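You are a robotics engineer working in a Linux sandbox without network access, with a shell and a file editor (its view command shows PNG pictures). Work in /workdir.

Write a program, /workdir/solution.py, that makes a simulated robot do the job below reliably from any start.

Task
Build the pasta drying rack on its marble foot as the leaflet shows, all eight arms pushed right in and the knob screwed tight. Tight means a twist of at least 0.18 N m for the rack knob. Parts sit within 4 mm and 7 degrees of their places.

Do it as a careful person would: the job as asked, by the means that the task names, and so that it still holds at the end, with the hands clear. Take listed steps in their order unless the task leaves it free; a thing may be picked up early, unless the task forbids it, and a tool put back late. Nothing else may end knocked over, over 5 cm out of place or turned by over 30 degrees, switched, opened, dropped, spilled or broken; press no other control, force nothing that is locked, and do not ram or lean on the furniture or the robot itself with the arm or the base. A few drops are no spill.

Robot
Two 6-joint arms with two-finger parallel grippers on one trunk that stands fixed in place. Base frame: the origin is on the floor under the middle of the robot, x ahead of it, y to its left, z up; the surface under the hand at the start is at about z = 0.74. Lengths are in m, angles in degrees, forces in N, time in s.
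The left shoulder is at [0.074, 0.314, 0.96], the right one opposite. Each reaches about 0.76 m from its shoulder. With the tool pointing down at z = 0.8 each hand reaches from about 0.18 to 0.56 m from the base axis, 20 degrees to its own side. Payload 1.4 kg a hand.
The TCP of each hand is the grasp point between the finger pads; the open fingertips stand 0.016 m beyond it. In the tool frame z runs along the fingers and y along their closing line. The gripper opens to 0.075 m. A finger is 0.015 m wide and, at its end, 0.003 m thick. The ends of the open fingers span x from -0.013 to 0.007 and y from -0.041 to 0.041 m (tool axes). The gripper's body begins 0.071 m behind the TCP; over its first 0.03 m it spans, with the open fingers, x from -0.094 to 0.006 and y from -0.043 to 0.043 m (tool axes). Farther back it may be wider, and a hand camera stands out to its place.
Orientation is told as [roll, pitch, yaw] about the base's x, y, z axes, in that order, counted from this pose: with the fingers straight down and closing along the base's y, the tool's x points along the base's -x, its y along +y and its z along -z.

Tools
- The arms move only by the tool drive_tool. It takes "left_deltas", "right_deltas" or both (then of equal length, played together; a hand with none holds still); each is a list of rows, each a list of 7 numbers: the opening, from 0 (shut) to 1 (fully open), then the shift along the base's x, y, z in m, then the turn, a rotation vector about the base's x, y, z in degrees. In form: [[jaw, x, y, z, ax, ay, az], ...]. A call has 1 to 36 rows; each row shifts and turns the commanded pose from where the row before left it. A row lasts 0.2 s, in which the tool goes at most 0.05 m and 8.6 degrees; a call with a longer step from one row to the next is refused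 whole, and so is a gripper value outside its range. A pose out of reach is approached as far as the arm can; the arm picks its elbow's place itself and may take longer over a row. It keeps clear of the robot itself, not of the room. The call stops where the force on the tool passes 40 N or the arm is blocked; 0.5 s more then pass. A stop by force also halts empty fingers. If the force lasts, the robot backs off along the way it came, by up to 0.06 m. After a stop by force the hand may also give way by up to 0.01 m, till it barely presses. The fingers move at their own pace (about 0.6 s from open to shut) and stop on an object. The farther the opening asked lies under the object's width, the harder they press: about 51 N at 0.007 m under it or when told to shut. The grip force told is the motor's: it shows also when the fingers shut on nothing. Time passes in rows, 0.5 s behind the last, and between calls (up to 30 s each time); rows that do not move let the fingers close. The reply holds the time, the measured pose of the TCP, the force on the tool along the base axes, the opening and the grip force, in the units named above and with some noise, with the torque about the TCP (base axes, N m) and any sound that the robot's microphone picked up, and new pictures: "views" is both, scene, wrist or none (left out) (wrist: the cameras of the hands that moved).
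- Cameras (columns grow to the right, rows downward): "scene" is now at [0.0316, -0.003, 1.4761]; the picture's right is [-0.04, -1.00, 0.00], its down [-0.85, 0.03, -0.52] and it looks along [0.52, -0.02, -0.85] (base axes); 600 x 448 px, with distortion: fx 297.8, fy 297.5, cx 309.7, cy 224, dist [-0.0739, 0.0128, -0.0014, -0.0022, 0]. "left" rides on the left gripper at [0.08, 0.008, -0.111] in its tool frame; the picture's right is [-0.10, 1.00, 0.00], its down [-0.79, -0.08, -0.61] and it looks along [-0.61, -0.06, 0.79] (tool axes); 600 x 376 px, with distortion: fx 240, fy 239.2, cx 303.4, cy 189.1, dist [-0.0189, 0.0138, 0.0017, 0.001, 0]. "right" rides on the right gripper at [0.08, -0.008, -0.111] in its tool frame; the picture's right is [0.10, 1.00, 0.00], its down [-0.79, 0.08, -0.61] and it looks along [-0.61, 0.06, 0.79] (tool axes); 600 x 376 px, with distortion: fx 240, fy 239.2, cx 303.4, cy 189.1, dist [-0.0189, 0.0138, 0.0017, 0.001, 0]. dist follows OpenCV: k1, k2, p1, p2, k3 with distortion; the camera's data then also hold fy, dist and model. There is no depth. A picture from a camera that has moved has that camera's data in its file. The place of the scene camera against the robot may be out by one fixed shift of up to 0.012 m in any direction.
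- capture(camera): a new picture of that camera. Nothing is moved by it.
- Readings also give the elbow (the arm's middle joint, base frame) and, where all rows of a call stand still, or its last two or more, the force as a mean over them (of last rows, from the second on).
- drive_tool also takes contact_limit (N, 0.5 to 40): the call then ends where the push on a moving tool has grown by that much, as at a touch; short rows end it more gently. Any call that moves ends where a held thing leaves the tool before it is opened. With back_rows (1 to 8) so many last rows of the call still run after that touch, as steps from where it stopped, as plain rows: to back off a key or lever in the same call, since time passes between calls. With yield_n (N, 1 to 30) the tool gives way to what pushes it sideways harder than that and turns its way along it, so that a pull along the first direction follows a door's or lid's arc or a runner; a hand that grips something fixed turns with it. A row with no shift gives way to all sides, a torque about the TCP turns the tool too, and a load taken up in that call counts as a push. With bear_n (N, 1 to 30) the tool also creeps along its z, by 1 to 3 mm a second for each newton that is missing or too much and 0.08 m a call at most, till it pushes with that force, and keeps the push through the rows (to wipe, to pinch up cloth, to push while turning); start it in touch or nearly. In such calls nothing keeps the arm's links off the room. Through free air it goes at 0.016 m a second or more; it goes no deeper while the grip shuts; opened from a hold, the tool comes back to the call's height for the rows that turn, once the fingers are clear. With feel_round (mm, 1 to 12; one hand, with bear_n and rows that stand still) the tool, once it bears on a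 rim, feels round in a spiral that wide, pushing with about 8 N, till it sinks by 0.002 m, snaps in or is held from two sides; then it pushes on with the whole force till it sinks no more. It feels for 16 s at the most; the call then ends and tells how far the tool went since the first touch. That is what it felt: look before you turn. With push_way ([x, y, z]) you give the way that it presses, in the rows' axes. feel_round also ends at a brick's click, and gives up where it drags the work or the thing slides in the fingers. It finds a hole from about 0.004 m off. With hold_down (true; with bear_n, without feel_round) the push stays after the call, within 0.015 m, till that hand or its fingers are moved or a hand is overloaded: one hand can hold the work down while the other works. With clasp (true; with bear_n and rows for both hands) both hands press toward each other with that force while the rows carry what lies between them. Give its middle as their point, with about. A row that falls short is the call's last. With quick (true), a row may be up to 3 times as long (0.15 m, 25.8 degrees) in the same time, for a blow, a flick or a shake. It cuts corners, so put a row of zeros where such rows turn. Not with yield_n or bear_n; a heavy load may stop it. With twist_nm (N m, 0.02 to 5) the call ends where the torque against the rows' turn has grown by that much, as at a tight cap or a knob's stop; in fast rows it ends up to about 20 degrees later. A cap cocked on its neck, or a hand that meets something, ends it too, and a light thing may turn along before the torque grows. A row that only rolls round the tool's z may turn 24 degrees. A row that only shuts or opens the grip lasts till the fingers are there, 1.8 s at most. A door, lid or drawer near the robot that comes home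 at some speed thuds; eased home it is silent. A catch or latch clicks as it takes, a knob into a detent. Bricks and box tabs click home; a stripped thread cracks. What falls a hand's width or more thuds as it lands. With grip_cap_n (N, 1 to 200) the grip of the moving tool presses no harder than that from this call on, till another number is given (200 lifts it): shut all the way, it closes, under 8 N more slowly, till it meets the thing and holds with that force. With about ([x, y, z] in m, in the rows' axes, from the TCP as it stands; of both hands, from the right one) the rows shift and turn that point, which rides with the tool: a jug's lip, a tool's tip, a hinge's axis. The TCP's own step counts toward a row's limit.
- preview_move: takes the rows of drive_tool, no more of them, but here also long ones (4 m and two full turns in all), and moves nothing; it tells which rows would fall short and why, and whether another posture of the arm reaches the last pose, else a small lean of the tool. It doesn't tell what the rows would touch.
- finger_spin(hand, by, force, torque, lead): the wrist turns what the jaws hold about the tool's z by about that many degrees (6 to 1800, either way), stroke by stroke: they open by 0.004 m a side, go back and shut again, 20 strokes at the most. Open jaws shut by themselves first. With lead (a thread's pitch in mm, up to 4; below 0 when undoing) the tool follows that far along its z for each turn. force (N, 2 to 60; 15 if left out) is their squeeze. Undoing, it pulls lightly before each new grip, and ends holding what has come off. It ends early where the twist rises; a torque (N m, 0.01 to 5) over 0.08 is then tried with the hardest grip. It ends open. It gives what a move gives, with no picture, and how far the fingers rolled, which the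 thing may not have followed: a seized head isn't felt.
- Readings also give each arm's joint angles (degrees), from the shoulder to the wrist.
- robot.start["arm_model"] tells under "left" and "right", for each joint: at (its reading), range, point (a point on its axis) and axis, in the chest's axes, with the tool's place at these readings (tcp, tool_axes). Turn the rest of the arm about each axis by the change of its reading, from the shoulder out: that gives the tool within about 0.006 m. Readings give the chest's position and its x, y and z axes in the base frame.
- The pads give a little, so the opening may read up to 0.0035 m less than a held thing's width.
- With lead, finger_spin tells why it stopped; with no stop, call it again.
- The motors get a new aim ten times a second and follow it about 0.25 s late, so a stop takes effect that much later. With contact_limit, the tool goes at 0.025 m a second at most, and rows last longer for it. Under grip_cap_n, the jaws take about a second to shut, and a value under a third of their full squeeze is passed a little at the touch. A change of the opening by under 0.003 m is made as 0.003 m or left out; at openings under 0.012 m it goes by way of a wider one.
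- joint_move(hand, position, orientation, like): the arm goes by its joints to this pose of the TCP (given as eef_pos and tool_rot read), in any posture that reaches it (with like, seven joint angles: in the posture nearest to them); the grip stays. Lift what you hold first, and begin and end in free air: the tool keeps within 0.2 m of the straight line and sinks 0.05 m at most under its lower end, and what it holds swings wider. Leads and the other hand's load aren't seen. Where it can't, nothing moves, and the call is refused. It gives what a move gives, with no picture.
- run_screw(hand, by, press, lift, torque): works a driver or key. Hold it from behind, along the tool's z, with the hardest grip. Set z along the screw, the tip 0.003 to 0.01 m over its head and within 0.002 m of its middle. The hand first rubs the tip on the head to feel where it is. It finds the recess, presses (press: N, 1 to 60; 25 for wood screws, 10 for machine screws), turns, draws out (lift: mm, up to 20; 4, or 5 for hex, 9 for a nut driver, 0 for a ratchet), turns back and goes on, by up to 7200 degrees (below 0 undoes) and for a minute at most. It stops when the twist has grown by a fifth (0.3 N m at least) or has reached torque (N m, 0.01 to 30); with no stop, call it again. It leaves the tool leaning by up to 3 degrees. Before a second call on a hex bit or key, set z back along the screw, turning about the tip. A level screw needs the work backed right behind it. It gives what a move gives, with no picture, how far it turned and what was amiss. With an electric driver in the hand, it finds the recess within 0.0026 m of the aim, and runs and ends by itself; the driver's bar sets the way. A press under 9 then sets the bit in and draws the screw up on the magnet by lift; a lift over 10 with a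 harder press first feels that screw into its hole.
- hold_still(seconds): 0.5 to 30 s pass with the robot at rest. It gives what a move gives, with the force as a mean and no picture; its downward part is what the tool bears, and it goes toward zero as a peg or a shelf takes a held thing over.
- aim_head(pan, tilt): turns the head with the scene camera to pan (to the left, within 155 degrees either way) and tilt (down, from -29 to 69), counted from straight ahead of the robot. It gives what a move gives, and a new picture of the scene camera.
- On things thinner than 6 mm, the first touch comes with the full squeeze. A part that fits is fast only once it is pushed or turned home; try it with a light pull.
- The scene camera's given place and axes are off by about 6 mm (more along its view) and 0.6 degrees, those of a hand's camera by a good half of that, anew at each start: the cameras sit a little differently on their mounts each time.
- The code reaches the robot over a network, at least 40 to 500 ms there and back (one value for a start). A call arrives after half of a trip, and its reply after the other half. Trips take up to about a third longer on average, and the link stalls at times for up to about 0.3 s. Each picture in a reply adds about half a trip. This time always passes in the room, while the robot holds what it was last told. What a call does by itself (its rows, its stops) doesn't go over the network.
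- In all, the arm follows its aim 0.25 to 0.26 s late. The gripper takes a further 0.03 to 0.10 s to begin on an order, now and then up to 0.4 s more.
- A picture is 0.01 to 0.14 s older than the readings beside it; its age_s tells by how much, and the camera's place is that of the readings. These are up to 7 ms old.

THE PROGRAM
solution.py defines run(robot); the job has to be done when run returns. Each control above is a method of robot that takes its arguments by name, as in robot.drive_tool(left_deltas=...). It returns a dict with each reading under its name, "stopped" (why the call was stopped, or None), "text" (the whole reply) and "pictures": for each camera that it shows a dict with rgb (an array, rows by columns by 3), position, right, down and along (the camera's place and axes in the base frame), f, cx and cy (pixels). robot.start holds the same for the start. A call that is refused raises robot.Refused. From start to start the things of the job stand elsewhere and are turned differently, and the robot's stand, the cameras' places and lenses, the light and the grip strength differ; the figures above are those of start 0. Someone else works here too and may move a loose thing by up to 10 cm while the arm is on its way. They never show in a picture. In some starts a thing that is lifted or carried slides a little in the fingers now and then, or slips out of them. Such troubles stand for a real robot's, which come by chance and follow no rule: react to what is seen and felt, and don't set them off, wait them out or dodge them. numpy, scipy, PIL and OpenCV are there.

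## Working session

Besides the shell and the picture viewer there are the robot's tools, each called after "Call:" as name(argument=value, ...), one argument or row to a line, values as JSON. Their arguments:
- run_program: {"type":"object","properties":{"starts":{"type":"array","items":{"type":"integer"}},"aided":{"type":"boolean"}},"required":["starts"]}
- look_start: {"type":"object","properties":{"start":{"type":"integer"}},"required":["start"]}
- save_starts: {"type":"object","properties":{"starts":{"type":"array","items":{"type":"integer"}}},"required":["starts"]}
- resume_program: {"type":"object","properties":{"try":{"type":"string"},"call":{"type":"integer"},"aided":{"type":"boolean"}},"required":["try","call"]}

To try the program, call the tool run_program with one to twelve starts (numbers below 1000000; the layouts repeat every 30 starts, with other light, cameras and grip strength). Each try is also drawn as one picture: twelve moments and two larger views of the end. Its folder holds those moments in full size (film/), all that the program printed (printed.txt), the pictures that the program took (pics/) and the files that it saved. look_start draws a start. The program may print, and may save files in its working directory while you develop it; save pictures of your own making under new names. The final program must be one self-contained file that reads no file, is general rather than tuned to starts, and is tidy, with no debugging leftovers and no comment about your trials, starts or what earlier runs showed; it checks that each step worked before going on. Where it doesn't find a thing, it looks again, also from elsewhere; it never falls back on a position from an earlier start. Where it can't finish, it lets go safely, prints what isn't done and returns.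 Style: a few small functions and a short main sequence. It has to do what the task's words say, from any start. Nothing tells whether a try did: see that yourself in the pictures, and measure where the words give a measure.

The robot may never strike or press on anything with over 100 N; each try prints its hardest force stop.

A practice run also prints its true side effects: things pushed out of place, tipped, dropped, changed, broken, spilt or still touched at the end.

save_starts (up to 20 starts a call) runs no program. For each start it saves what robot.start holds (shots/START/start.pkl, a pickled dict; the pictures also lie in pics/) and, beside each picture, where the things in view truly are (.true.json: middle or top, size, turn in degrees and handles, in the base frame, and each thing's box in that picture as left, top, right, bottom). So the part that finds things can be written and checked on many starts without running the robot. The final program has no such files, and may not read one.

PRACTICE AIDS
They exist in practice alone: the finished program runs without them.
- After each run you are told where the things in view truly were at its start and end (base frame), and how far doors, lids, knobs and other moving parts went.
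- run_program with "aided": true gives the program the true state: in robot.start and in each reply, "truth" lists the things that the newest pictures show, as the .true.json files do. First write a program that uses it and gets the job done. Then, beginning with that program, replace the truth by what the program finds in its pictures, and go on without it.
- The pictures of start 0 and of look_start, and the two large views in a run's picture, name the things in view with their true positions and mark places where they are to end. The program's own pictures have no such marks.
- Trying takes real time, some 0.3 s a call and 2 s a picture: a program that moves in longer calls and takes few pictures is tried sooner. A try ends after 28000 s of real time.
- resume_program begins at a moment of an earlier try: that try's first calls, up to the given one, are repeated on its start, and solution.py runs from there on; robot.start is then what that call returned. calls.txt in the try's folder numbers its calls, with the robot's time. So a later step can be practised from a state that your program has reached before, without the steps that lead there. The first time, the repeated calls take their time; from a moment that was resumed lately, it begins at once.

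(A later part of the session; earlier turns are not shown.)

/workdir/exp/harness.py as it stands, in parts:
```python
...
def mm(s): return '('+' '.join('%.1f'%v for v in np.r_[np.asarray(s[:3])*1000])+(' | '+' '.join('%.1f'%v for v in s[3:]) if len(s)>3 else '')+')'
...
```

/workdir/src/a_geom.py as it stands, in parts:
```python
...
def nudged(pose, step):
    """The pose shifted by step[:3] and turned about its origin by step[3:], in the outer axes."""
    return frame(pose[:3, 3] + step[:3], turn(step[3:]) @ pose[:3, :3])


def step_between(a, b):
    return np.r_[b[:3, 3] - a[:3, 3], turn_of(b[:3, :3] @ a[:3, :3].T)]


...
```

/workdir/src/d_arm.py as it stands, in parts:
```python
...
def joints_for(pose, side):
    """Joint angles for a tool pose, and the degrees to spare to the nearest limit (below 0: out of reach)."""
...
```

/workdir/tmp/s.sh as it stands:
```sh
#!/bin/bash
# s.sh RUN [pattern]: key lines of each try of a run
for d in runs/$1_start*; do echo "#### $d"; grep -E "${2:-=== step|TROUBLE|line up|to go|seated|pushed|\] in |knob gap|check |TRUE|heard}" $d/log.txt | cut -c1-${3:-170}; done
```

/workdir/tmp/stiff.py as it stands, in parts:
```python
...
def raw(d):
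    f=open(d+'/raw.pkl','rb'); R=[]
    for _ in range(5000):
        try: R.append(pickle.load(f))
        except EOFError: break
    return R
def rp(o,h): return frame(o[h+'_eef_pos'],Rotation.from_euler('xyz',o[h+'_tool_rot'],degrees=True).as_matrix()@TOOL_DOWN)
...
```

```bash
cd /workdir && tmp/s.sh 030 | grep -v "=== step" | sed -e 's/stopped in row.*//' | cut -c1-130 | awk '{printf "%s%s", $0, (/line up|to go|pushed/ ? " ; " : "\n")}' | sed -e 's/ [0-9]*s\]/]/g' | cut -c1-420
```

```text
#### runs/030_start137
[72] line up (28.4 0.4) (-0.2 0.0 1.6 | 0.2 -0.2 -0.1) ; [75] to go 0.015 (26.0 1.5) ; [76] TROUBLE Trouble('the rack post caught on the way in') ['fit_post', 'lead_in']
[87] line up (31.2 0.8) (-1.1 0.2 -1.2 | 0.1 -0.2 0.2) ; [90] to go 0.015 (28.3 9.3) ; [91] TROUBLE Trouble('the rack post caught on the way in') ['fit_post', 'lead_in']
[102] line up (31.4 0.5) (-0.0 -0.1 -1.4 | 0.2 -0.2 -0.0) ; [105] to go 0.015 (28.5 8.1) ; [106] TROUBLE Trouble('the rack post caught on the way in') ['fit_post', 'lead_in']
[117] line up (30.4 0.2) (0.4 -0.3 -0.4 | 0.1 0.2 -0.1) ; [120] to go 0.015 (25.5 0.8) ; [121] TROUBLE Trouble('the rack post caught on the way in') ['fit_post', 'lead_in']
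[122] TROUBLE OutOfReach('the right arm has no way to reach there') ['fit_post', 'best_seat', 'cheapest']
[122] TROUBLE OutOfReach('the right arm has no way to reach there') ['fit_post', 'best_seat', 'cheapest']
[122] TROUBLE OutOfReach('the right arm has no way to reach there') ['fit_post', 'best_seat', 'cheapest']
#### runs/030_start139
[74] line up (29.5 0.3) (0.1 -0.3 0.5 | 0.0 -0.1 -0.0) ; [77] to go 0.015 (13.9 0.5) ; [82] seated (-0.0 0.1 1.5)
[87] TROUBLE Lost('the light hub is not where it was') ['slip_on', 'bring_over_post', 'take', 'close_in', 'confirm']
[111] line up (124.4 1.8) (1.7 0.7 -0.8 | -0.4 0.0 -0.1) ; [119] line up (123.5 2.5) (2.0 1.5 -0.0 | -0.2 0.3 0.1) ; [127] line up (123.6 2.5) (2.5 0.3 -0.1 | 0.0 -0.2 -0.2) ; [127] TROUBLE Trouble('the light hub could not be lined up') ['slip_on', 'bring_over_post', 'line_up']
[139] line up (124.2 2.7) (2.6 -0.2 -0.7 | -0.1 -0.3 -0.1) ; [147] line up (123.0 1.8) (1.7 0.3 0.5 | 0.2 -0.1 -0.0) ; [155] line up (124.9 1.5) (1.2 0.9 -1.4 | -0.2 0.1 -0.2) ; [158] to go 0.047 (46.0 0.7) ; [162] seated (-0.1 0.1 0.5)
[197] line up (22.5 0.9) (1.5 -0.7 0.9 | -0.0 0.0 0.3) ; [200] to go 0.005 (5.6 0.7) ; [201] pushed (-7.6 0.8) ; [205] in (0.3 1.0 3.6)
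[241] line up (22.4 1.0) (1.5 0.9 0.5 | 0.0 0.1 0.0) ; [244] to go 0.005 (5.1 0.9) ; [245] pushed (-7.1 0.9) ; [249] in (0.5 0.3 3.6)
[284] line up (21.4 0.6) (0.5 -0.3 0.8 | 0.2 0.1 0.1) ; [287] to go 0.005 (4.3 0.7) ; [288] pushed (-5.5 1.3) ; [292] in (0.4 0.7 4.0)
[328] line up (22.0 0.5) (1.0 0.1 0.5 | 0.0 0.0 0.1) ; [331] to go 0.005 (4.9 0.3) ; [332] pushed (-5.8 0.3) ; [336] in (0.4 0.6 3.5)
[359] line up (94.5 1.2) (1.0 -0.5 -1.0 | -0.1 -0.2 0.1) ; [367] line up (94.3 1.7) (1.6 0.4 -0.8 | -0.1 -0.1 -0.2) ; [375] line up (93.8 1.4) (1.3 -0.4 -0.3 | 0.1 -0.2 -0.1) ; [378] to go 0.007 (8.0 0.6) ; [382] seated (-0.4 0.1 -0.1)
[405] line up (56.2 0.9) (0.9 -0.1 -2.7 | -0.1 -0.1 -0.0) ; [413] line up (55.0 1.0) (1.1 0.1 -1.5 | -0.0 0.1 0.2) ; [421] line up (54.4 1.2) (1.1 -0.6 -0.9 | 0.0 0.1 -0.0) ; [424] to go 0.001 (1.2 0.3) ; [428] seated (-0.2 0.2 0.4)
[453] line up (21.3 0.9) (-0.3 -0.7 0.7 | 0.1 0.2 -0.1) ; [456] to go 0.005 (4.4 1.1) ; [457] pushed (-8.2 2.7) ; [461] in (0.5 0.2 3.6)
[499] line up (21.5 1.5) (-0.4 -1.1 1.0 | 0.1 -0.1 -0.1) ; [507] line up (21.4 0.6) (0.1 -0.5 0.7 | -0.0 0.1 0.3) ; [510] to go 0.005 (15.3 6.2) ; [511] TROUBLE Trouble('the rack arm caught on the way in') ['fit_arms', 'fit_dowel', 'lead_in']
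[525] line up (20.4 1.1) (-1.1 -0.2 0.8 | 0.1 -0.0 0.1) ; [533] line up (20.8 1.7) (-1.4 -1.0 0.0 | -0.0 0.2 0.0) ; [541] line up (20.6 1.9) (-1.6 -1.0 0.3 | 0.4 0.2 0.0) ; [544] to go 0.005 (14.0 3.0) ; [545] TROUBLE Trouble('the rack arm caught on the way in') ['fit_arms', 'fit_dowel', 'lead_in']
[559] line up (21.4 1.0) (-0.5 -1.0 0.3 | 0.1 -0.2 0.1) ; [562] to go 0.005 (4.5 0.4) ; [563] pushed (-8.4 1.7) ; [567] in (0.4 0.1 3.5)
[606] line up (21.7 1.7) (-0.1 -1.0 1.1 | -0.0 -0.1 -0.2) ; [614] line up (20.8 2.2) (-1.7 -1.4 1.0 | 0.1 0.1 0.0) ; [622] line up (21.0 1.4) (-0.9 -1.0 0.8 | 0.2 0.2 0.0) ; [625] to go 0.005 (3.8 1.6) ; [626] pushed (-7.9 2.6) ; [630] in (3.7 1.5 4.2)
[641] pushed (-8.2 2.7) ; [645] in (2.6 0.8 3.9)
[657] pushed (-8.3 2.6) ; [661] in (2.6 0.3 4.0)
[672] pushed (-8.3 3.0) ; [676] in (2.6 0.2 4.3)
[687] pushed (-8.5 3.0) ; [691] in (2.2 -0.1 4.2)
[702] pushed (-9.0 2.6) ; [706] in (2.0 -0.3 4.2)
[717] pushed (-7.3 2.7) ; [721] in (-0.5 -0.1 3.3)
[760] line up (21.5 1.2) (0.1 -0.6 0.7 | -0.0 -0.0 -0.3) ; [768] line up (21.0 0.8) (-0.3 -0.2 0.5 | 0.1 -0.3 -0.0) ; [771] to go 0.005 (4.2 1.6) ; [772] pushed (-6.2 2.9) ; [776] in (0.2 1.8 3.4)
[799] line up (23.0 1.2) (1.1 0.1 0.5 | 0.2 -0.5 -0.0) ; [807] line up (22.8 1.2) (1.1 0.3 0.7 | 0.4 -0.2 -0.0) ; [815] line up (23.7 2.0) (1.9 -0.5 -0.2 | 0.1 -0.4 -0.2) ; [815] TROUBLE Trouble('the wooden washer could not be lined up') ['slip_on', 'bring_over_post', 'line_up']
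[828] line up (23.9 1.4) (1.3 -0.5 -0.5 | 0.1 -0.3 -0.3) ; [836] line up (22.7 1.7) (1.7 0.1 0.8 | 0.1 -0.2 -0.1) ; [844] line up (23.3 1.3) (1.3 -0.3 0.2 | 0.2 -0.2 -0.0) ; [847] to go 0.008499999999999962 (9.2 0.6) ; [851] seated (-0.0 -0.2 0.7)
[874] line up (8.7 2.8) (2.6 -1.0 -1.2 | -0.9 0.4 -0.3) ; [882] line up (8.7 0.6) (0.6 0.1 -1.2 | 0.0 0.4 0.0) ; [885] to go -0.003 (-1.5 0.9) ; [889] seated (-0.2 -0.4 -0.1)
[990] knob gap -3.186601508562911e-05
[994] check 0.1
[994] check -0.2
[994] check 1.0
[994] check -0.3
[994] check -0.1
[994] check -0.7
[994] check 0.3
[994] check -0.2
[995] TRUE ['l r92.3 dz-3', 'l r92.4 dz-3', 'l r93.4 dz-3', 'l r93.1 dz-3', 'd r92.7 dz-4', 'd r94.2 dz-4', 'd r93.5 dz-3', 
#### runs/030_start146
[71] line up (30.8 1.4) (-0.4 -0.4 -0.8 | -0.3 0.4 -0.3) ; [77] line up (29.3 0.2) (0.1 -0.1 0.7 | -0.0 0.0 -0.3) ; [80] to go 0.015 (24.7 0.5) ; [81] TROUBLE Trouble('the rack post caught on the way in') ['fit_post', 'lead_in']
[92] line up (31.5 1.4) (-0.3 -0.9 -1.5 | -0.3 0.1 0.0) ; [98] line up (29.7 0.2) (0.1 0.1 0.3 | -0.1 -0.1 -0.2) ; [101] to go 0.015 (25.8 1.8) ; [102] TROUBLE Trouble('the rack post caught on the way in') ['fit_post', 'lead_in']
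[113] line up (30.4 0.6) (0.4 -0.0 -0.4 | -0.1 -0.1 -0.3) ; [116] to go 0.015 (13.4 1.8) ; [121] seated (0.1 -0.1 0.9)
[145] line up (123.3 0.6) (-0.5 -0.1 0.2 | -0.2 0.2 -0.1) ; [148] to go 0.043000000000000003 (43.1 0.7) ; [152] seated (0.6 -0.1 0.5)
[187] line up (20.5 1.6) (-0.4 0.4 0.7 | -0.3 -0.3 0.2) ; [195] line up (22.8 0.7) (1.5 -1.0 0.3 | 0.2 0.1 -0.2) ; [198] to go 0.005 (5.1 0.3) ; [199] pushed (-6.6 0.2) ; [203] in (0.6 0.9 3.9)
[238] line up (21.9 0.8) (1.0 0.1 0.4 | -0.0 -0.1 0.0) ; [241] to go 0.005 (4.5 0.4) ; [242] pushed (-6.7 1.6) ; [246] in (0.6 0.4 3.7)
[282] line up (20.5 0.5) (-0.5 0.3 -0.3 | 0.0 -0.1 0.2) ; [285] to go 0.005 (4.6 0.4) ; [286] pushed (-6.9 1.4) ; [290] in (0.4 1.4 3.9)
[325] line up (21.9 0.9) (0.9 -0.2 0.7 | -0.0 -0.1 0.1) ; [328] to go 0.005 (4.8 1.1) ; [329] pushed (-7.1 1.4) ; [333] in (0.3 0.9 3.5)
[356] line up (91.5 0.6) (0.5 -0.3 2.0 | -0.1 -0.1 0.0) ; [359] to go 0.007 (10.0 1.4) ; [363] seated (0.2 0.1 0.5)
[386] line up (54.0 0.2) (0.2 -0.1 -0.5 | -0.1 0.2 0.0) ; [389] to go 0.001 (0.8 0.9) ; [393] seated (-0.3 -0.1 0.2)
[417] line up (21.8 1.4) (-0.1 -0.9 1.3 | 0.1 -0.2 -0.2) ; [425] line up (21.9 0.6) (-0.1 -1.0 0.0 | -0.0 -0.2 -0.1) ; [428] to go 0.005 (4.3 0.9) ; [429] pushed (-8.2 2.4) ; [433] in (0.1 1.6 3.7)
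[469] line up (22.1 1.5) (-0.3 -1.3 1.1 | -0.1 0.2 -0.1) ; [477] line up (21.3 1.9) (-1.6 -0.9 -0.7 | -0.3 0.3 0.0) ; [485] line up (21.4 2.1) (-1.5 -1.1 1.3 | 0.0 -0.1 0.1) ; [485] TROUBLE Trouble('the rack arm could not be lined up') ['fit_arms', 'fit_dowel', 'line_up']
[499] line up (21.2 2.2) (-1.5 -0.9 -0.3 | -0.1 0.2 -0.2) ; [507] line up (21.6 1.9) (-0.8 -1.0 1.5 | 0.0 0.0 0.0) ; [515] line up (22.0 2.9) (1.0 -0.7 2.4 | 0.1 -0.5 0.2) ; [515] TROUBLE Trouble('the rack arm could not be lined up') ['fit_arms', 'fit_dowel', 'line_up']
[529] line up (21.7 1.7) (-1.0 -1.2 0.8 | -0.0 -0.2 -0.0) ; [537] line up (21.4 0.4) (-0.4 -0.6 0.5 | 0.1 0.3 0.1) ; [540] to go 0.005 (4.4 0.3) ; [541] pushed (-7.9 1.4) ; [545] in (0.3 0.9 3.7)
[580] line up (20.5 1.3) (-1.4 -0.1 -0.4 | -0.1 0.0 -0.0) ; [588] line up (21.3 1.6) (-0.9 -0.8 -0.4 | -0.1 0.0 -0.2) ; [596] line up (20.6 2.4) (-2.2 -0.6 -0.9 | -0.2 0.1 -0.0) ; [596] TROUBLE Trouble('the rack arm could not be lined up') ['fit_arms', 'fit_dowel', 'line_up']
[610] line up (21.4 1.6) (-0.7 -0.8 -0.7 | 0.3 0.2 0.0) ; [618] line up (22.0 1.1) (0.0 -1.1 0.8 | -0.0 -0.2 -0.1) ; [626] line up (21.0 1.4) (-1.5 -0.7 -0.0 | -0.0 0.1 0.1) ; [629] to go 0.005 (6.9 0.8) ; [630] pushed (-8.7 1.9) ; [634] in (0.0 1.4 3.8)
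[669] line up (20.4 2.1) (-1.8 -0.3 1.0 | 0.1 0.0 -0.1) ; [677] line up (21.1 1.6) (-0.8 -0.5 1.0 | -0.0 0.0 -0.2) ; [685] line up (21.4 2.7) (0.2 -0.3 1.8 | -0.3 -0.3 -0.2) ; [685] TROUBLE Trouble('the rack arm could not be lined up') ['fit_arms', 'fit_dowel', 'line_up']
[699] line up (20.9 1.8) (-1.6 -0.7 -0.1 | -0.2 -0.0 -0.1) ; [707] line up (20.8 0.9) (-1.2 -0.4 -0.1 | -0.3 -0.1 0.2) ; [710] to go 0.005 (5.6 0.8) ; [711] pushed (-8.2 2.3) ; [715] in (0.1 1.1 2.9)
[739] line up (23.6 0.4) (-0.4 0.2 -0.1 | 0.5 -0.5 -0.0) ; [742] to go 0.008499999999999962 (8.8 1.0) ; [746] seated (0.1 -0.1 0.3)
[769] line up (8.3 0.4) (-0.0 -0.4 -0.8 | 0.0 0.0 -0.3) ; [772] to go -0.003 (-0.5 0.8) ; [776] seated (0.1 0.1 -0.2)
[881] knob gap 0.0003592753837070757
[884] check 1.4
[884] check 0.8
[884] check 0.0
[884] check -0.9
[884] check -0.8
[884] check -0.8
[884] check 0.2
[884] check -0.8
[885] TRUE ['l r93.5 dz-3', 'l r93.1 dz-3', 'l r93.1 dz-3', 'l r92.2 dz-3', 'd r92.7 dz-3', 'd r93.5 dz-4', 'd r92.1 dz-3', 
#### runs/030_start148
[70] line up (28.6 0.7) (-0.4 0.3 1.4 | 0.1 0.0 -0.1) ; [73] to go 0.015 (15.7 0.9) ; [78] seated (0.1 0.0 -0.2)
[102] line up (125.0 1.7) (-1.4 -0.6 -1.5 | -0.3 0.5 -0.1) ; [110] line up (125.2 1.7) (-0.8 -1.6 -1.8 | 0.3 0.0 0.0) ; [118] line up (123.8 2.1) (-1.4 -1.4 -0.2 | -0.4 0.3 -0.1) ; [118] TROUBLE Trouble('the light hub could not be lined up') ['slip_on', 'bring_over_post', 'line_up']
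[130] line up (123.2 2.0) (-0.9 -1.7 0.3 | -0.4 0.2 -0.1) ; [138] line up (125.7 1.7) (-1.4 -0.9 -2.2 | 0.0 -0.1 0.0) ; [146] line up (123.9 1.7) (-0.9 -1.5 -0.4 | 0.1 -0.1 -0.0) ; [150] to go 0.015 (18.2 1.2) ; [154] seated (-0.5 -0.2 0.2)
[189] line up (21.0 1.0) (0.2 0.7 -0.5 | 0.1 -0.0 0.1) ; [197] line up (21.8 1.9) (1.0 0.6 -1.4 | 0.2 0.2 -0.3) ; [205] line up (21.9 0.3) (0.9 -0.2 -0.4 | 0.1 -0.0 -0.0) ; [208] to go 0.005 (5.6 0.2) ; [209] pushed (-6.2 1.0) ; [213] in (0.4 0.9 3.7)
[249] line up (20.9 1.8) (0.5 2.0 -0.8 | 0.3 -0.0 -0.3) ; [257] line up (21.0 2.9) (0.6 1.8 -2.2 | 0.1 -0.2 0.1) ; [265] line up (21.2 1.3) (0.5 0.8 -0.4 | 0.1 -0.1 0.1) ; [268] to go 0.005 (18.6 3.0) ; [269] TROUBLE Trouble('the rack arm caught on the way in') ['fit_arms', 'fit_dowel', 'lead_in']
[283] line up (22.0 1.4) (1.3 0.7 0.1 | -0.1 -0.1 0.1) ; [291] line up (20.5 2.2) (0.0 1.4 -1.2 | -0.1 0.1 0.2) ; [299] line up (20.9 0.5) (0.2 0.8 -1.1 | -0.2 -0.4 -0.2) ; [302] to go 0.005 (11.0 2.3) ; [303] pushed (-2.7 2.7) ; [307] in (0.1 -0.2 5.0)
[341] TROUBLE Lost('the marble foot is not where it was') ['fit_arms', 'fit_dowel', 'line_up', 'hold_in_view']
[343] TROUBLE Lost('the light hub is not where it was') ['fit_arms', 'fit_dowel', 'present', 'confirm']
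[345] TROUBLE Lost('the light hub is not where it was') ['fit_arms', 'fit_dowel', 'present', 'confirm']
[347] TROUBLE Lost('the light hub is not where it was') ['fit_arms', 'fit_dowel', 'present', 'confirm']
[349] TROUBLE Lost('the light hub is not where it was') ['fit_arms', 'fit_dowel', 'present', 'confirm']
[351] TROUBLE Lost('the light hub is not where it was') ['fit_arms', 'fit_dowel', 'present', 'confirm']
[353] TROUBLE Lost('the light hub is not where it was') ['fit_arms', 'fit_dowel', 'present', 'confirm']
```

View /workdir/runs/030_start148/film.png

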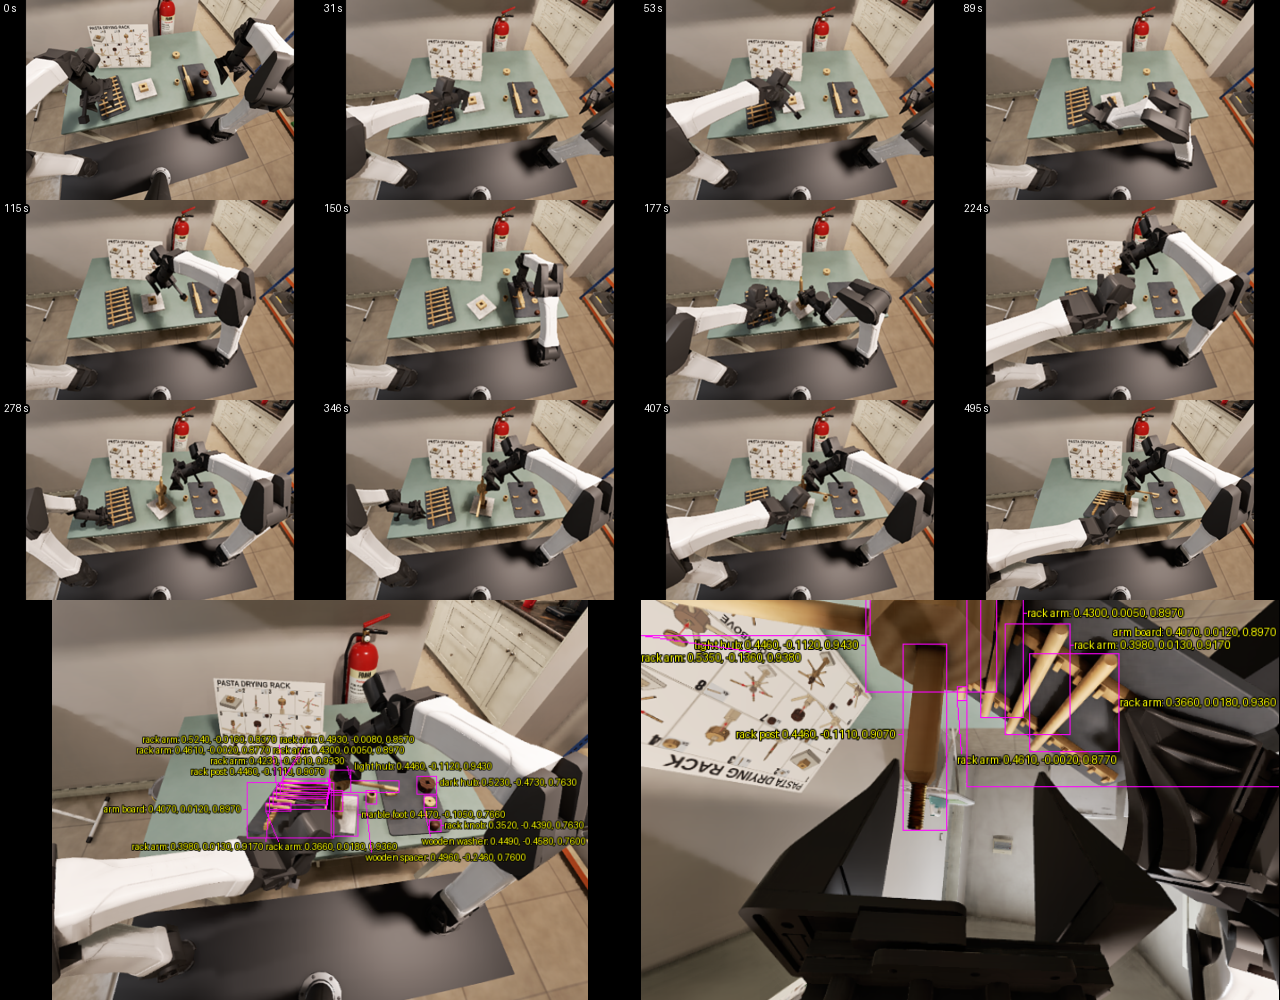

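```bash
cd /workdir && cat > tmp/j.py <<'E'
exec(open('/workdir/tmp/stiff.py').read().split("if __name__")[0])
np.set_printoptions(precision=2,suppress=True,linewidth=220,formatter={'float':lambda v:'%6.2f'%v})
def series(d,h,lo,hi):
    side=1 if h=='left' else -1; prev=None; acc=np.zeros(6)
    for n,name,k,o in raw(d):
        if h+'_eef_pos' not in o: continue
        P=rp(o,h)
        if prev is not None and h+'_deltas' in k and lo<=n<=hi:
            C=prev.copy()
            for r in k[h+'_deltas']: C=nudged(C,np.array(r[1:]))
            q0,qc,q1=(joints_for(x,side)[0] for x in (prev,C,P)); acc+=qc-q1
            print(n,'cmd',qc-q0,'miss',qc-q1,'acc',acc,mm(step_between(P,C)))
        prev=P
if __name__=='__main__': series(sys.argv[1],sys.argv[2],int(sys.argv[3]),int(sys.argv[4]))
E
python3 tmp/j.py runs/030_start139 right 104 157; echo; python3 tmp/j.py runs/030_start146 left 462 500
```

```text
104 cmd [ -0.37  -2.24   5.74  -3.67  -0.03  -0.40] miss [ -0.12   0.33  -0.89   0.56  -0.04  -0.41] acc [ -0.12   0.33  -0.89   0.56  -0.04  -0.41] (1.5 -0.5 1.6 | -0.0 -0.3 0.1)
105 cmd [ -0.00  -0.94   2.48  -1.57   0.04  -0.27] miss [ -0.03  -0.04   0.13  -0.13   0.11   0.27] acc [ -0.15   0.28  -0.76   0.43   0.06  -0.14] (-0.2 0.1 -0.1 | 0.1 0.2 -0.2)
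108 cmd [ -0.24  -0.39   2.01  -2.01   0.30   0.24] miss [ -0.07  -0.28   0.51  -0.51   0.25   0.15] acc [ -0.22  -0.00  -0.25  -0.08   0.31   0.01] (-0.1 0.1 0.3 | 0.3 0.0 -0.0)
109 cmd [  0.02  -1.04   2.38  -1.58   0.29   0.26] miss [  0.13   0.08  -0.16   0.20  -0.12   0.08] acc [ -0.09   0.08  -0.41   0.12   0.18   0.09] (-0.7 0.4 -0.2 | -0.2 0.1 0.0)
112 cmd [  0.07   2.34  -7.26   5.22  -0.40   0.00] miss [  0.04   0.31  -0.36   0.54  -0.41   0.06] acc [ -0.05   0.39  -0.77   0.66  -0.22   0.14] (0.2 -0.8 -1.7 | -0.6 0.2 -0.2)
113 cmd [  0.16  -1.03   3.16  -1.71  -0.35   0.18] miss [  0.03  -0.37   0.53  -0.46   0.28  -0.09] acc [ -0.02   0.02  -0.23   0.20   0.06   0.05] (-0.9 0.5 0.8 | 0.4 -0.2 0.3)
116 cmd [  0.11  -0.37   1.92  -1.83   0.08  -0.05] miss [ -0.06  -0.35   0.67  -0.61   0.06  -0.02] acc [ -0.09  -0.33   0.43  -0.42   0.12   0.03] (0.3 -0.2 -0.1 | 0.2 -0.2 -0.0)
117 cmd [  0.06  -1.20   2.62  -1.78   0.09   0.11] miss [  0.05   0.68  -1.24   1.03   0.16  -0.13] acc [ -0.04   0.35  -0.81   0.61   0.28  -0.11] (-0.1 0.8 0.6 | -0.2 0.3 0.2)
120 cmd [ -0.02   2.72  -7.90   5.58   0.12  -0.15] miss [ -0.07  -0.07   0.49  -0.36   0.10   0.18] acc [ -0.11   0.28  -0.32   0.24   0.38   0.07] (0.2 -0.1 -1.6 | 0.0 0.2 -0.1)
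121 cmd [  0.06  -1.32   3.83  -2.45   0.13   0.30] miss [  0.02  -0.15  -0.16   0.20  -0.09  -0.11] acc [ -0.09   0.13  -0.48   0.44   0.28  -0.04] (-0.4 -0.5 1.7 | 0.0 -0.2 0.0)
124 cmd [ -0.07  -0.11   1.18  -1.18  -0.14  -0.20] miss [  0.10  -0.00   0.15  -0.23  -0.25  -0.18] acc [  0.02   0.13  -0.32   0.21   0.03  -0.21] (0.5 0.4 -0.7 | -0.1 -0.3 0.1)
125 cmd [  0.20  -0.94   2.28  -1.46  -0.19  -0.07] miss [  0.05  -0.07  -0.13   0.04  -0.24   0.18] acc [  0.06   0.06  -0.46   0.26  -0.21  -0.03] (0.1 -0.1 1.0 | -0.1 -0.1 -0.2)
128 cmd [ -0.07   2.60  -9.07   6.31  -0.13   0.03] miss [ -0.08  -0.23   0.86  -0.47   0.11  -0.03] acc [ -0.01  -0.17   0.41  -0.21  -0.09  -0.05] (-0.1 -0.5 -2.3 | -0.0 0.2 0.0)
132 cmd [ -0.13  -0.77   3.13  -1.97  -0.15  -0.12] miss [ -0.14   0.03  -0.36   0.21   0.30   0.02] acc [ -0.15  -0.14   0.04   0.00   0.21  -0.04] (0.2 -0.2 1.8 | 0.3 0.1 0.0)
133 cmd [  0.01  -1.23   2.90  -1.80   0.26   0.13] miss [  0.01  -0.15   0.12  -0.09   0.29  -0.07] acc [ -0.14  -0.29   0.16  -0.09   0.50  -0.11] (-0.8 0.4 0.9 | 0.3 -0.0 0.2)
136 cmd [ -0.17  -0.23   1.61  -1.52   0.36  -0.21] miss [  0.04  -0.02   0.23  -0.26  -0.29  -0.03] acc [ -0.10  -0.31   0.39  -0.34   0.21  -0.13] (0.7 -0.0 -1.1 | -0.2 -0.2 -0.1)
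137 cmd [  0.15  -0.87   2.21  -1.44  -0.27   0.11] miss [  0.16  -0.12   0.07  -0.06  -0.27   0.13] acc [  0.07  -0.43   0.46  -0.41  -0.07  -0.00] (-0.6 0.3 0.3 | -0.1 -0.1 -0.1)
140 cmd [ -0.14   1.90  -6.45   4.50  -0.20  -0.22] miss [ -0.17   0.08   0.14   0.12   0.09  -0.21] acc [ -0.11  -0.35   0.60  -0.28   0.02  -0.21] (0.6 -1.2 -1.5 | -0.1 0.2 0.0)
141 cmd [ -0.07  -1.16   3.41  -1.95   0.16  -0.02] miss [ -0.10   0.37  -0.82   0.38   0.18  -0.08] acc [ -0.21   0.02  -0.22   0.10   0.21  -0.29] (1.2 0.5 1.5 | 0.2 -0.0 0.1)
144 cmd [ -0.12   0.48   0.47  -1.05   0.09  -0.10] miss [ -0.07  -0.15   0.58  -0.53   0.07   0.00] acc [ -0.27  -0.13   0.36  -0.43   0.28  -0.28] (0.5 -0.1 -1.3 | 0.1 -0.0 -0.0)
145 cmd [  0.02  -1.01   2.53  -1.58   0.10   0.07] miss [ -0.02  -0.26   0.18  -0.06   0.18   0.02] acc [ -0.29  -0.38   0.54  -0.49   0.47  -0.26] (-0.8 -0.2 1.2 | 0.2 -0.0 0.1)
148 cmd [ -0.15   1.86  -6.55   4.55   0.18  -0.06] miss [  0.04   0.33  -0.43   0.66  -0.01  -0.11] acc [ -0.25  -0.05   0.10   0.17   0.46  -0.37] (-0.8 -0.2 -1.2 | -0.3 0.4 0.1)
149 cmd [  0.13  -1.04   3.07  -1.51   0.05   0.00] miss [  0.15  -0.31   0.21  -0.52  -0.26   0.31] acc [ -0.10  -0.37   0.32  -0.35   0.19  -0.06] (0.1 0.8 1.8 | 0.2 -0.4 -0.2)
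152 cmd [ -0.06  -0.35   1.72  -2.00  -0.22   0.14] miss [ -0.02   0.23  -0.28   0.17  -0.09   0.11] acc [ -0.12  -0.14   0.04  -0.18   0.11   0.05] (0.6 0.0 -0.5 | -0.1 0.1 -0.1)
153 cmd [  0.16  -0.61   1.65  -0.92  -0.11   0.25] miss [  0.05  -0.21   0.36  -0.12  -0.18   0.29] acc [ -0.07  -0.34   0.40  -0.30  -0.08   0.34] (-0.8 -0.5 -0.5 | -0.1 0.2 -0.2)
156 cmd [  0.06  -0.03   1.48  -1.41  -0.22   0.26] miss [ -0.05  -0.00   0.16  -0.19   0.21  -0.29] acc [ -0.12  -0.34   0.56  -0.49   0.14   0.05] (0.3 0.3 -0.4 | 0.2 -0.1 0.3)
157 cmd [  0.14  -2.78  20.20 -17.54   0.11  -0.06] miss [  0.00  -0.09  -0.18   0.43   0.07  -0.26] acc [ -0.12  -0.44   0.38  -0.05   0.21  -0.21] (-0.7 -0.5 1.1 | -0.1 -0.0 0.2)

462 cmd [ -2.32   3.17   1.22  -6.10   0.99  -2.35] miss [  0.07   0.19   0.13  -0.16  -0.07  -0.02] acc [  0.07   0.19   0.13  -0.16  -0.07  -0.02] (0.4 0.1 -1.8 | 0.0 0.2 0.0)
463 cmd [ -0.43   1.25  -0.83  -0.62   0.27  -0.57] miss [ -0.15   0.21  -0.78   0.82   0.26   0.37] acc [ -0.08   0.40  -0.65   0.66   0.19   0.35] (0.1 -0.3 1.6 | 0.4 -0.1 -0.2)
466 cmd [ -1.01   1.06  -2.03   1.08   0.72  -0.32] miss [  0.14   0.14  -0.02   0.25  -0.29   0.19] acc [  0.05   0.53  -0.66   0.91  -0.11   0.54] (-0.4 0.6 -1.1 | 0.0 0.3 -0.2)
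467 cmd [ -0.07   0.70  -0.50  -0.01  -0.13  -0.04] miss [  0.04   0.06  -0.03  -0.07  -0.18   0.01] acc [  0.09   0.59  -0.69   0.84  -0.28   0.55] (0.2 -0.3 0.0 | -0.1 0.0 -0.1)
470 cmd [  1.46  -2.46   2.65   0.44  -1.11   1.23] miss [ -0.16  -0.14  -0.14   0.23   0.32  -0.09] acc [ -0.07   0.45  -0.83   1.06   0.04   0.46] (-0.6 -0.2 1.2 | 0.2 -0.1 0.1)
471 cmd [ -0.70   0.97  -1.14  -0.15   0.64  -0.58] miss [ -0.18   0.08   0.19  -0.34   0.44  -0.38] acc [ -0.26   0.54  -0.64   0.73   0.48   0.08] (0.3 -0.6 -1.5 | 0.2 0.0 0.3)
474 cmd [ -0.86   0.99  -1.13  -0.05   0.89  -0.85] miss [  0.24   0.19  -0.42   0.22  -0.36   0.08] acc [ -0.01   0.73  -1.06   0.94   0.12   0.16] (1.3 0.4 1.1 | -0.2 0.1 -0.0)
475 cmd [  0.07   0.74  -0.86  -0.09  -0.26  -0.17] miss [  0.07  -0.02   0.25  -0.02  -0.33  -0.05] acc [  0.06   0.71  -0.81   0.93  -0.21   0.11] (-1.1 0.2 -1.2 | -0.1 0.3 -0.1)
478 cmd [  1.48  -2.76   3.47  -0.12  -1.22   1.03] miss [ -0.09  -0.41   0.44  -0.43   0.15   0.17] acc [ -0.03   0.30  -0.38   0.50  -0.06   0.28] (-0.4 0.0 0.8 | -0.0 -0.5 -0.1)
479 cmd [ -0.54   0.72  -0.73  -0.56   0.39  -0.21] miss [  0.03   0.27  -0.25   0.08  -0.07   0.08] acc [  0.00   0.57  -0.63   0.58  -0.13   0.36] (0.8 -0.3 -0.4 | 0.0 0.1 -0.1)
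482 cmd [ -0.77   1.23  -1.71   0.52   0.54  -0.49] miss [ -0.01   0.14  -0.22   0.37   0.18   0.01] acc [ -0.00   0.72  -0.85   0.94   0.05   0.38] (0.0 0.5 -0.5 | 0.3 0.2 0.1)
483 cmd [ -0.20   0.84  -0.90   0.21   0.26  -0.20] miss [ -0.14  -0.28   0.21  -0.10   0.17  -0.08] acc [ -0.14   0.43  -0.64   0.85   0.21   0.29] (-1.0 -0.2 0.8 | 0.0 -0.2 0.0)
486 cmd [  5.28  -7.74   8.63   1.42  -3.19   4.79] miss [  0.15  -0.25   0.36  -0.12  -0.27   0.33] acc [  0.01   0.18  -0.29   0.72  -0.06   0.63] (-0.6 0.8 -0.1 | -0.1 -0.2 -0.2)
489 cmd [ -1.24   1.10  -5.60   3.64   0.65  -0.98] miss [  0.00   0.37  -0.33   0.09   0.06  -0.26] acc [  0.01   0.56  -0.61   0.81   0.00   0.37] (1.1 -0.5 -0.7 | 0.0 0.3 0.2)
492 cmd [ -2.67   3.88   0.18  -4.99   1.77  -2.65] miss [ -0.25  -0.27   0.21  -0.60   0.60  -0.49] acc [ -0.24   0.29  -0.40   0.22   0.60  -0.12] (0.7 -0.9 1.2 | -0.0 -0.5 0.5)
493 cmd [ -0.77   0.80  -0.83  -0.91   0.87  -0.98] miss [  0.08  -0.23   0.45  -0.20  -0.17   0.06] acc [ -0.16   0.05   0.04   0.02   0.43  -0.06] (-0.9 0.6 -0.6 | -0.1 0.0 -0.1)
496 cmd [ -0.58   0.67  -0.78  -0.03   0.14  -0.42] miss [  0.17   0.39  -0.60   0.38  -0.33   0.24] acc [  0.00   0.45  -0.55   0.40   0.09   0.18] (1.3 -0.1 0.4 | -0.1 0.1 -0.2)
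497 cmd [ -0.08   0.91  -1.07   0.11  -0.15  -0.06] miss [ -0.02   0.07  -0.07   0.25  -0.21   0.04] acc [ -0.01   0.52  -0.63   0.65  -0.11   0.22] (-0.9 -0.2 -0.4 | -0.0 0.3 -0.2)
500 cmd [  1.45  -2.64   3.14   0.27  -1.18   1.30] miss [ -0.12  -0.29   0.15   0.13   0.23   0.13] acc [ -0.13   0.23  -0.47   0.78   0.11   0.34] (-1.2 0.4 0.6 | 0.2 -0.2 -0.1)
```

```bash
cd /workdir && awk '/^\[(11[2-9]|12[0-7]) /' runs/030_start139/log.txt | cut -c1-150; echo;  awk '/^\[(47[0-7]) /' runs/030_start146/log.txt | grep -v "spacer\|light hub"| cut -c1-150
```

```text
[112 287s]     R 4r (1.7 0.7 15.2 | -0.4 0.0 -0.2) -> (386.4 38.2 1091.1) F[-4.27, -2.49, -3.61] T[0.0, -0.03, 0.0] gap 0.0594    
[113 289s]     R 3r (-2.3 -1.2 -8.0 | -0.5 0.3 -0.2) -> (385.0 36.5 1082.3) F[0.26, -0.54, -1.05] T[0.04, -0.01, -0.03] gap 0.0594    
[114 289s] #172 left sees marble foot: None q0.00 n0 |x|0.0 step (0.0 0.0 0.0 | 0.0 0.0 0.0) est-true (6.2 1.8 -0.3) yaw -134.0 tilt 0
[114 289s] #173 left sees rack post: True q0.92 n161 |x|0.2 step (0.0 0.1 -0.0 | -0.0 0.0 -0.1) est-true (5.8 2.6 1.7) yaw -44.0 tilt 0
[114 289s] #174 left sees light hub: True q0.87 n112 |x|0.3 step (0.1 -0.6 0.2 | -0.0 0.0 0.0) est-true (6.9 3.2 2.6) yaw -135.0 tilt 1
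[115 289s] #175 right sees marble foot: None q0.00 n0 |x|0.0 step (0.0 0.0 0.0 | 0.0 0.0 0.0) est-true (6.2 1.8 -0.3) yaw -134.0 tilt 0
[115 289s] #176 right sees rack post: True q0.81 n156 |x|1.1 step (-0.8 0.2 0.2 | 0.0 -0.1 0.1) est-true (5.7 2.6 1.7) yaw -44.0 tilt 0
[115 289s] #177 right sees light hub: True q0.70 n203 |x|0.4 step (0.0 -0.0 -0.2 | 0.1 -0.0 0.0) est-true (5.1 2.8 3.4) yaw -135.0 tilt 1
[116 292s]     R 3r (0.6 1.8 -5.2 | 0.2 -0.2 0.2) -> (385.3 38.5 1077.2) F[3.55, 1.14, 2.35] T[-0.03, 0.03, 0.03] gap 0.0594    
[117 293s]     R 3r (-2.1 -0.7 -3.1 | 0.3 -0.2 0.0) -> (383.3 37.0 1073.5) F[5.13, 2.62, 2.12] T[-0.03, -0.01, 0.02] gap 0.0594    
[118 293s] #178 left sees marble foot: None q0.00 n0 |x|0.0 step (0.0 0.0 0.0 | 0.0 0.0 0.0) est-true (6.2 1.8 -0.3) yaw -134.0 tilt 0
[118 293s] #179 left sees rack post: True q0.95 n161 |x|0.3 step (0.1 0.1 0.1 | -0.0 -0.0 -0.0) est-true (5.7 2.6 1.7) yaw -44.0 tilt 0
[118 293s] #180 left sees light hub: True q0.94 n112 |x|0.2 step (-0.1 -0.1 -0.3 | -0.0 0.0 0.0) est-true (6.9 3.5 2.3) yaw -135.0 tilt 0
[119 293s] #181 right sees marble foot: None q0.00 n0 |x|0.0 step (0.0 0.0 0.0 | 0.0 0.0 0.0) est-true (6.2 1.8 -0.3) yaw -134.0 tilt 0
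[119 293s] #182 right sees rack post: True q0.79 n146 |x|0.9 step (-0.5 0.2 0.0 | 0.0 -0.0 0.0) est-true (5.7 2.6 1.7) yaw -44.0 tilt 0
[119 293s] #183 right sees light hub: True q0.70 n202 |x|0.3 step (0.0 -0.0 0.2 | -0.0 -0.0 0.0) est-true (4.7 3.0 3.2) yaw -135.0 tilt 0
[119 293s] line up (123.5 2.5) (2.0 1.5 -0.0 | -0.2 0.3 0.1)
[120 296s]     R 4r (2.0 1.6 16.0 | -0.2 0.3 0.1) -> (385.1 38.7 1091.1) F[-4.3, -2.87, -3.83] T[0.05, -0.01, -0.04] gap 0.0594    
[121 298s]     R 3r (-2.3 -0.6 -7.8 | 0.1 0.3 -0.1) -> (383.2 38.6 1081.6) F[5.75, 3.17, 2.85] T[0.01, 0.0, -0.02] gap 0.0594    
[122 298s] #184 left sees marble foot: None q0.00 n0 |x|0.0 step (0.0 0.0 0.0 | 0.0 0.0 0.0) est-true (6.2 1.8 -0.2) yaw -134.0 tilt 0
[122 298s] #185 left sees rack post: True q0.94 n162 |x|0.3 step (0.1 0.1 0.1 | -0.0 -0.0 -0.0) est-true (5.7 2.6 1.7) yaw -44.0 tilt 0
[122 298s] #186 left sees light hub: True q0.89 n113 |x|0.1 step (-0.0 0.1 0.0 | -0.1 -0.0 0.0) est-true (7.1 3.0 2.5) yaw -135.0 tilt 1
[123 298s] #187 right sees marble foot: None q0.00 n0 |x|0.0 step (0.0 0.0 0.0 | 0.0 0.0 0.0) est-true (6.2 1.8 -0.2) yaw -134.0 tilt 0
[123 298s] #188 right sees rack post: True q0.79 n147 |x|0.3 step (0.0 0.1 -0.0 | 0.0 -0.0 0.0) est-true (5.7 2.6 1.7) yaw -44.0 tilt 0
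[123 298s] #189 right sees light hub: True q0.74 n202 |x|0.2 step (0.0 -0.1 0.0 | 0.1 -0.0 0.0) est-true (4.5 2.3 3.4) yaw -135.0 tilt 1
[124 301s]     R 3r (2.1 0.2 -4.1 | -0.0 -0.3 -0.0) -> (384.8 38.4 1078.2) F[0.93, 0.75, 1.75] T[-0.03, -0.01, -0.01] gap 0.0594    
[125 303s]     R 3r (-2.1 -0.2 -3.9 | -0.0 -0.2 0.1) -> (382.6 38.3 1073.3) F[5.38, 3.39, 2.76] T[-0.01, 0.06, 0.0] gap 0.0594    
[126 303s] #190 left sees marble foot: None q0.00 n0 |x|0.0 step (0.0 0.0 0.0 | 0.0 0.0 0.0) est-true (6.2 1.8 -0.2) yaw -134.0 tilt 0
[126 303s] #191 left sees rack post: True q0.95 n162 |x|0.3 step (0.1 0.1 0.1 | -0.0 -0.0 -0.0) est-true (5.7 2.6 1.7) yaw -44.0 tilt 0
[126 303s] #192 left sees light hub: True q0.93 n112 |x|0.2 step (-0.1 0.3 0.2 | -0.3 -0.0 0.0) est-true (7.5 2.9 2.4) yaw -134.0 tilt 0
[127 303s] #193 right sees marble foot: None q0.00 n0 |x|0.0 step (0.0 0.0 0.0 | 0.0 0.0 0.0) est-true (6.2 1.8 -0.2) yaw -134.0 tilt 0
[127 303s] #194 right sees rack post: True q0.81 n143 |x|0.2 step (0.2 0.0 -0.1 | 0.0 -0.0 0.1) est-true (5.7 2.6 1.7) yaw -44.0 tilt 0
[127 303s] #195 right sees light hub: True q0.71 n202 |x|0.4 step (0.0 -0.1 -0.1 | 0.2 -0.0 0.0) est-true (5.1 2.2 3.2) yaw -134.0 tilt 0
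[127 303s] line up (123.6 2.5) (2.5 0.3 -0.1 | 0.0 -0.2 -0.2)
[127 303s] TROUBLE Trouble('the light hub could not be lined up') ['slip_on', 'bring_over_post', 'line_up']

[470 855s]     L 3r (-6.4 13.4 1.0 | -0.1 0.1 -0.1) -> (413.0 46.4 1015.9) F[3.22, -1.88, 0.07] T[-0.02, -0.01, -0.01] gap 0.0108    
[471 857s]     L 3r (2.6 -5.7 0.1 | 0.1 -0.1 0.1) -> (415.3 41.3 1017.5) F[-3.75, 1.59, -2.01] T[-0.05, -0.04, 0.0] gap 0.0108    
[472 857s] #659 left sees marble foot: True q0.92 n163 |x|0.4 step (0.0 -0.1 -0.2 | 0.1 0.0 -0.0) est-true (3.2 3.7 0.0) yaw -29.0 tilt 0
[472 857s] #660 left sees rack post: True q0.97 n97 |x|0.2 step (0.1 -0.1 -0.1 | -0.0 0.0 -0.1) est-true (3.5 5.2 0.7) yaw -26.0 tilt 0
[472 857s] #663 left sees dark hub: True q0.70 n27 |x|0.2 step (-0.0 0.1 0.1 | 0.0 0.0 0.0) est-true (3.5 5.4 1.5) yaw -23.0 tilt 0
[472 857s] #664 left sees rack arm: True q0.93 n45 |x|0.1 step (-0.1 0.1 0.0 | -0.0 -0.0 0.0) est-true (3.2 4.8 0.7) yaw -68.0 tilt 10
[473 857s] #665 right sees marble foot: None q0.00 n0 |x|0.0 step (0.0 0.0 0.0 | 0.0 0.0 0.0) est-true (3.2 3.7 0.0) yaw -29.0 tilt 0
[473 857s] #666 right sees rack post: True q0.88 n32 |x|0.2 step (0.0 -0.0 -0.0 | 0.0 0.0 0.0) est-true (3.5 5.2 0.7) yaw -26.0 tilt 0
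[473 857s] #669 right sees dark hub: True q0.80 n195 |x|0.4 step (-0.0 -0.1 -0.0 | -0.0 -0.0 0.0) est-true (3.5 5.4 1.5) yaw -23.0 tilt 0
[473 857s] #670 right sees rack arm: True q0.96 n96 |x|0.4 step (0.1 -0.4 0.0 | 0.0 0.0 0.0) est-true (2.3 4.4 0.7) yaw -68.0 tilt 10
[474 859s]     L 3r (1.7 -6.1 -0.7 | 0.3 0.1 0.3) -> (415.7 34.8 1015.7) F[-4.65, 2.53, -2.32] T[-0.02, 0.02, -0.05] gap 0.0108    
[475 861s]     L 3r (3.2 -2.1 0.4 | -0.3 0.0 0.0) -> (420.0 32.5 1017.3) F[-4.11, 2.24, -2.05] T[-0.03, -0.04, -0.01] gap 0.0108    
[476 861s] #671 left sees marble foot: True q0.91 n142 |x|0.4 step (0.2 0.1 -0.2 | 0.1 -0.0 0.0) est-true (3.3 3.6 0.0) yaw -29.0 tilt 0
[476 861s] #672 left sees rack post: True q0.94 n102 |x|0.4 step (0.1 -0.1 0.0 | -0.0 0.0 0.0) est-true (3.5 5.2 0.8) yaw -26.0 tilt 0
[476 861s] #675 left sees dark hub: True q0.62 n29 |x|0.4 step (-0.1 0.1 0.2 | -0.0 -0.0 0.0) est-true (3.5 5.5 1.6) yaw -23.0 tilt 0
[476 861s] #676 left sees rack arm: True q0.81 n44 |x|0.8 step (0.6 -1.4 0.1 | 0.1 0.1 -0.0) est-true (3.8 3.4 0.5) yaw -68.0 tilt 9
[477 861s] #677 right sees marble foot: None q0.00 n0 |x|0.0 step (0.0 0.0 0.0 | 0.0 0.0 0.0) est-true (3.3 3.6 0.0) yaw -29.0 tilt 0
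[477 861s] #678 right sees rack post: True q0.93 n33 |x|0.2 step (0.0 -0.0 -0.0 | 0.0 -0.0 0.0) est-true (3.5 5.2 0.8) yaw -26.0 tilt 0
[477 861s] #681 right sees dark hub: True q0.81 n190 |x|0.2 step (-0.0 -0.0 -0.0 | -0.0 -0.0 0.0) est-true (3.5 5.4 1.6) yaw -23.0 tilt 0
[477 861s] #682 right sees rack arm: True q0.97 n97 |x|1.0 step (-0.6 1.2 0.1 | 0.0 -0.0 0.0) est-true (3.3 4.5 0.6) yaw -68.0 tilt 9
[477 861s] line up (21.3 1.9) (-1.6 -0.9 -0.7 | -0.3 0.3 0.0)
```

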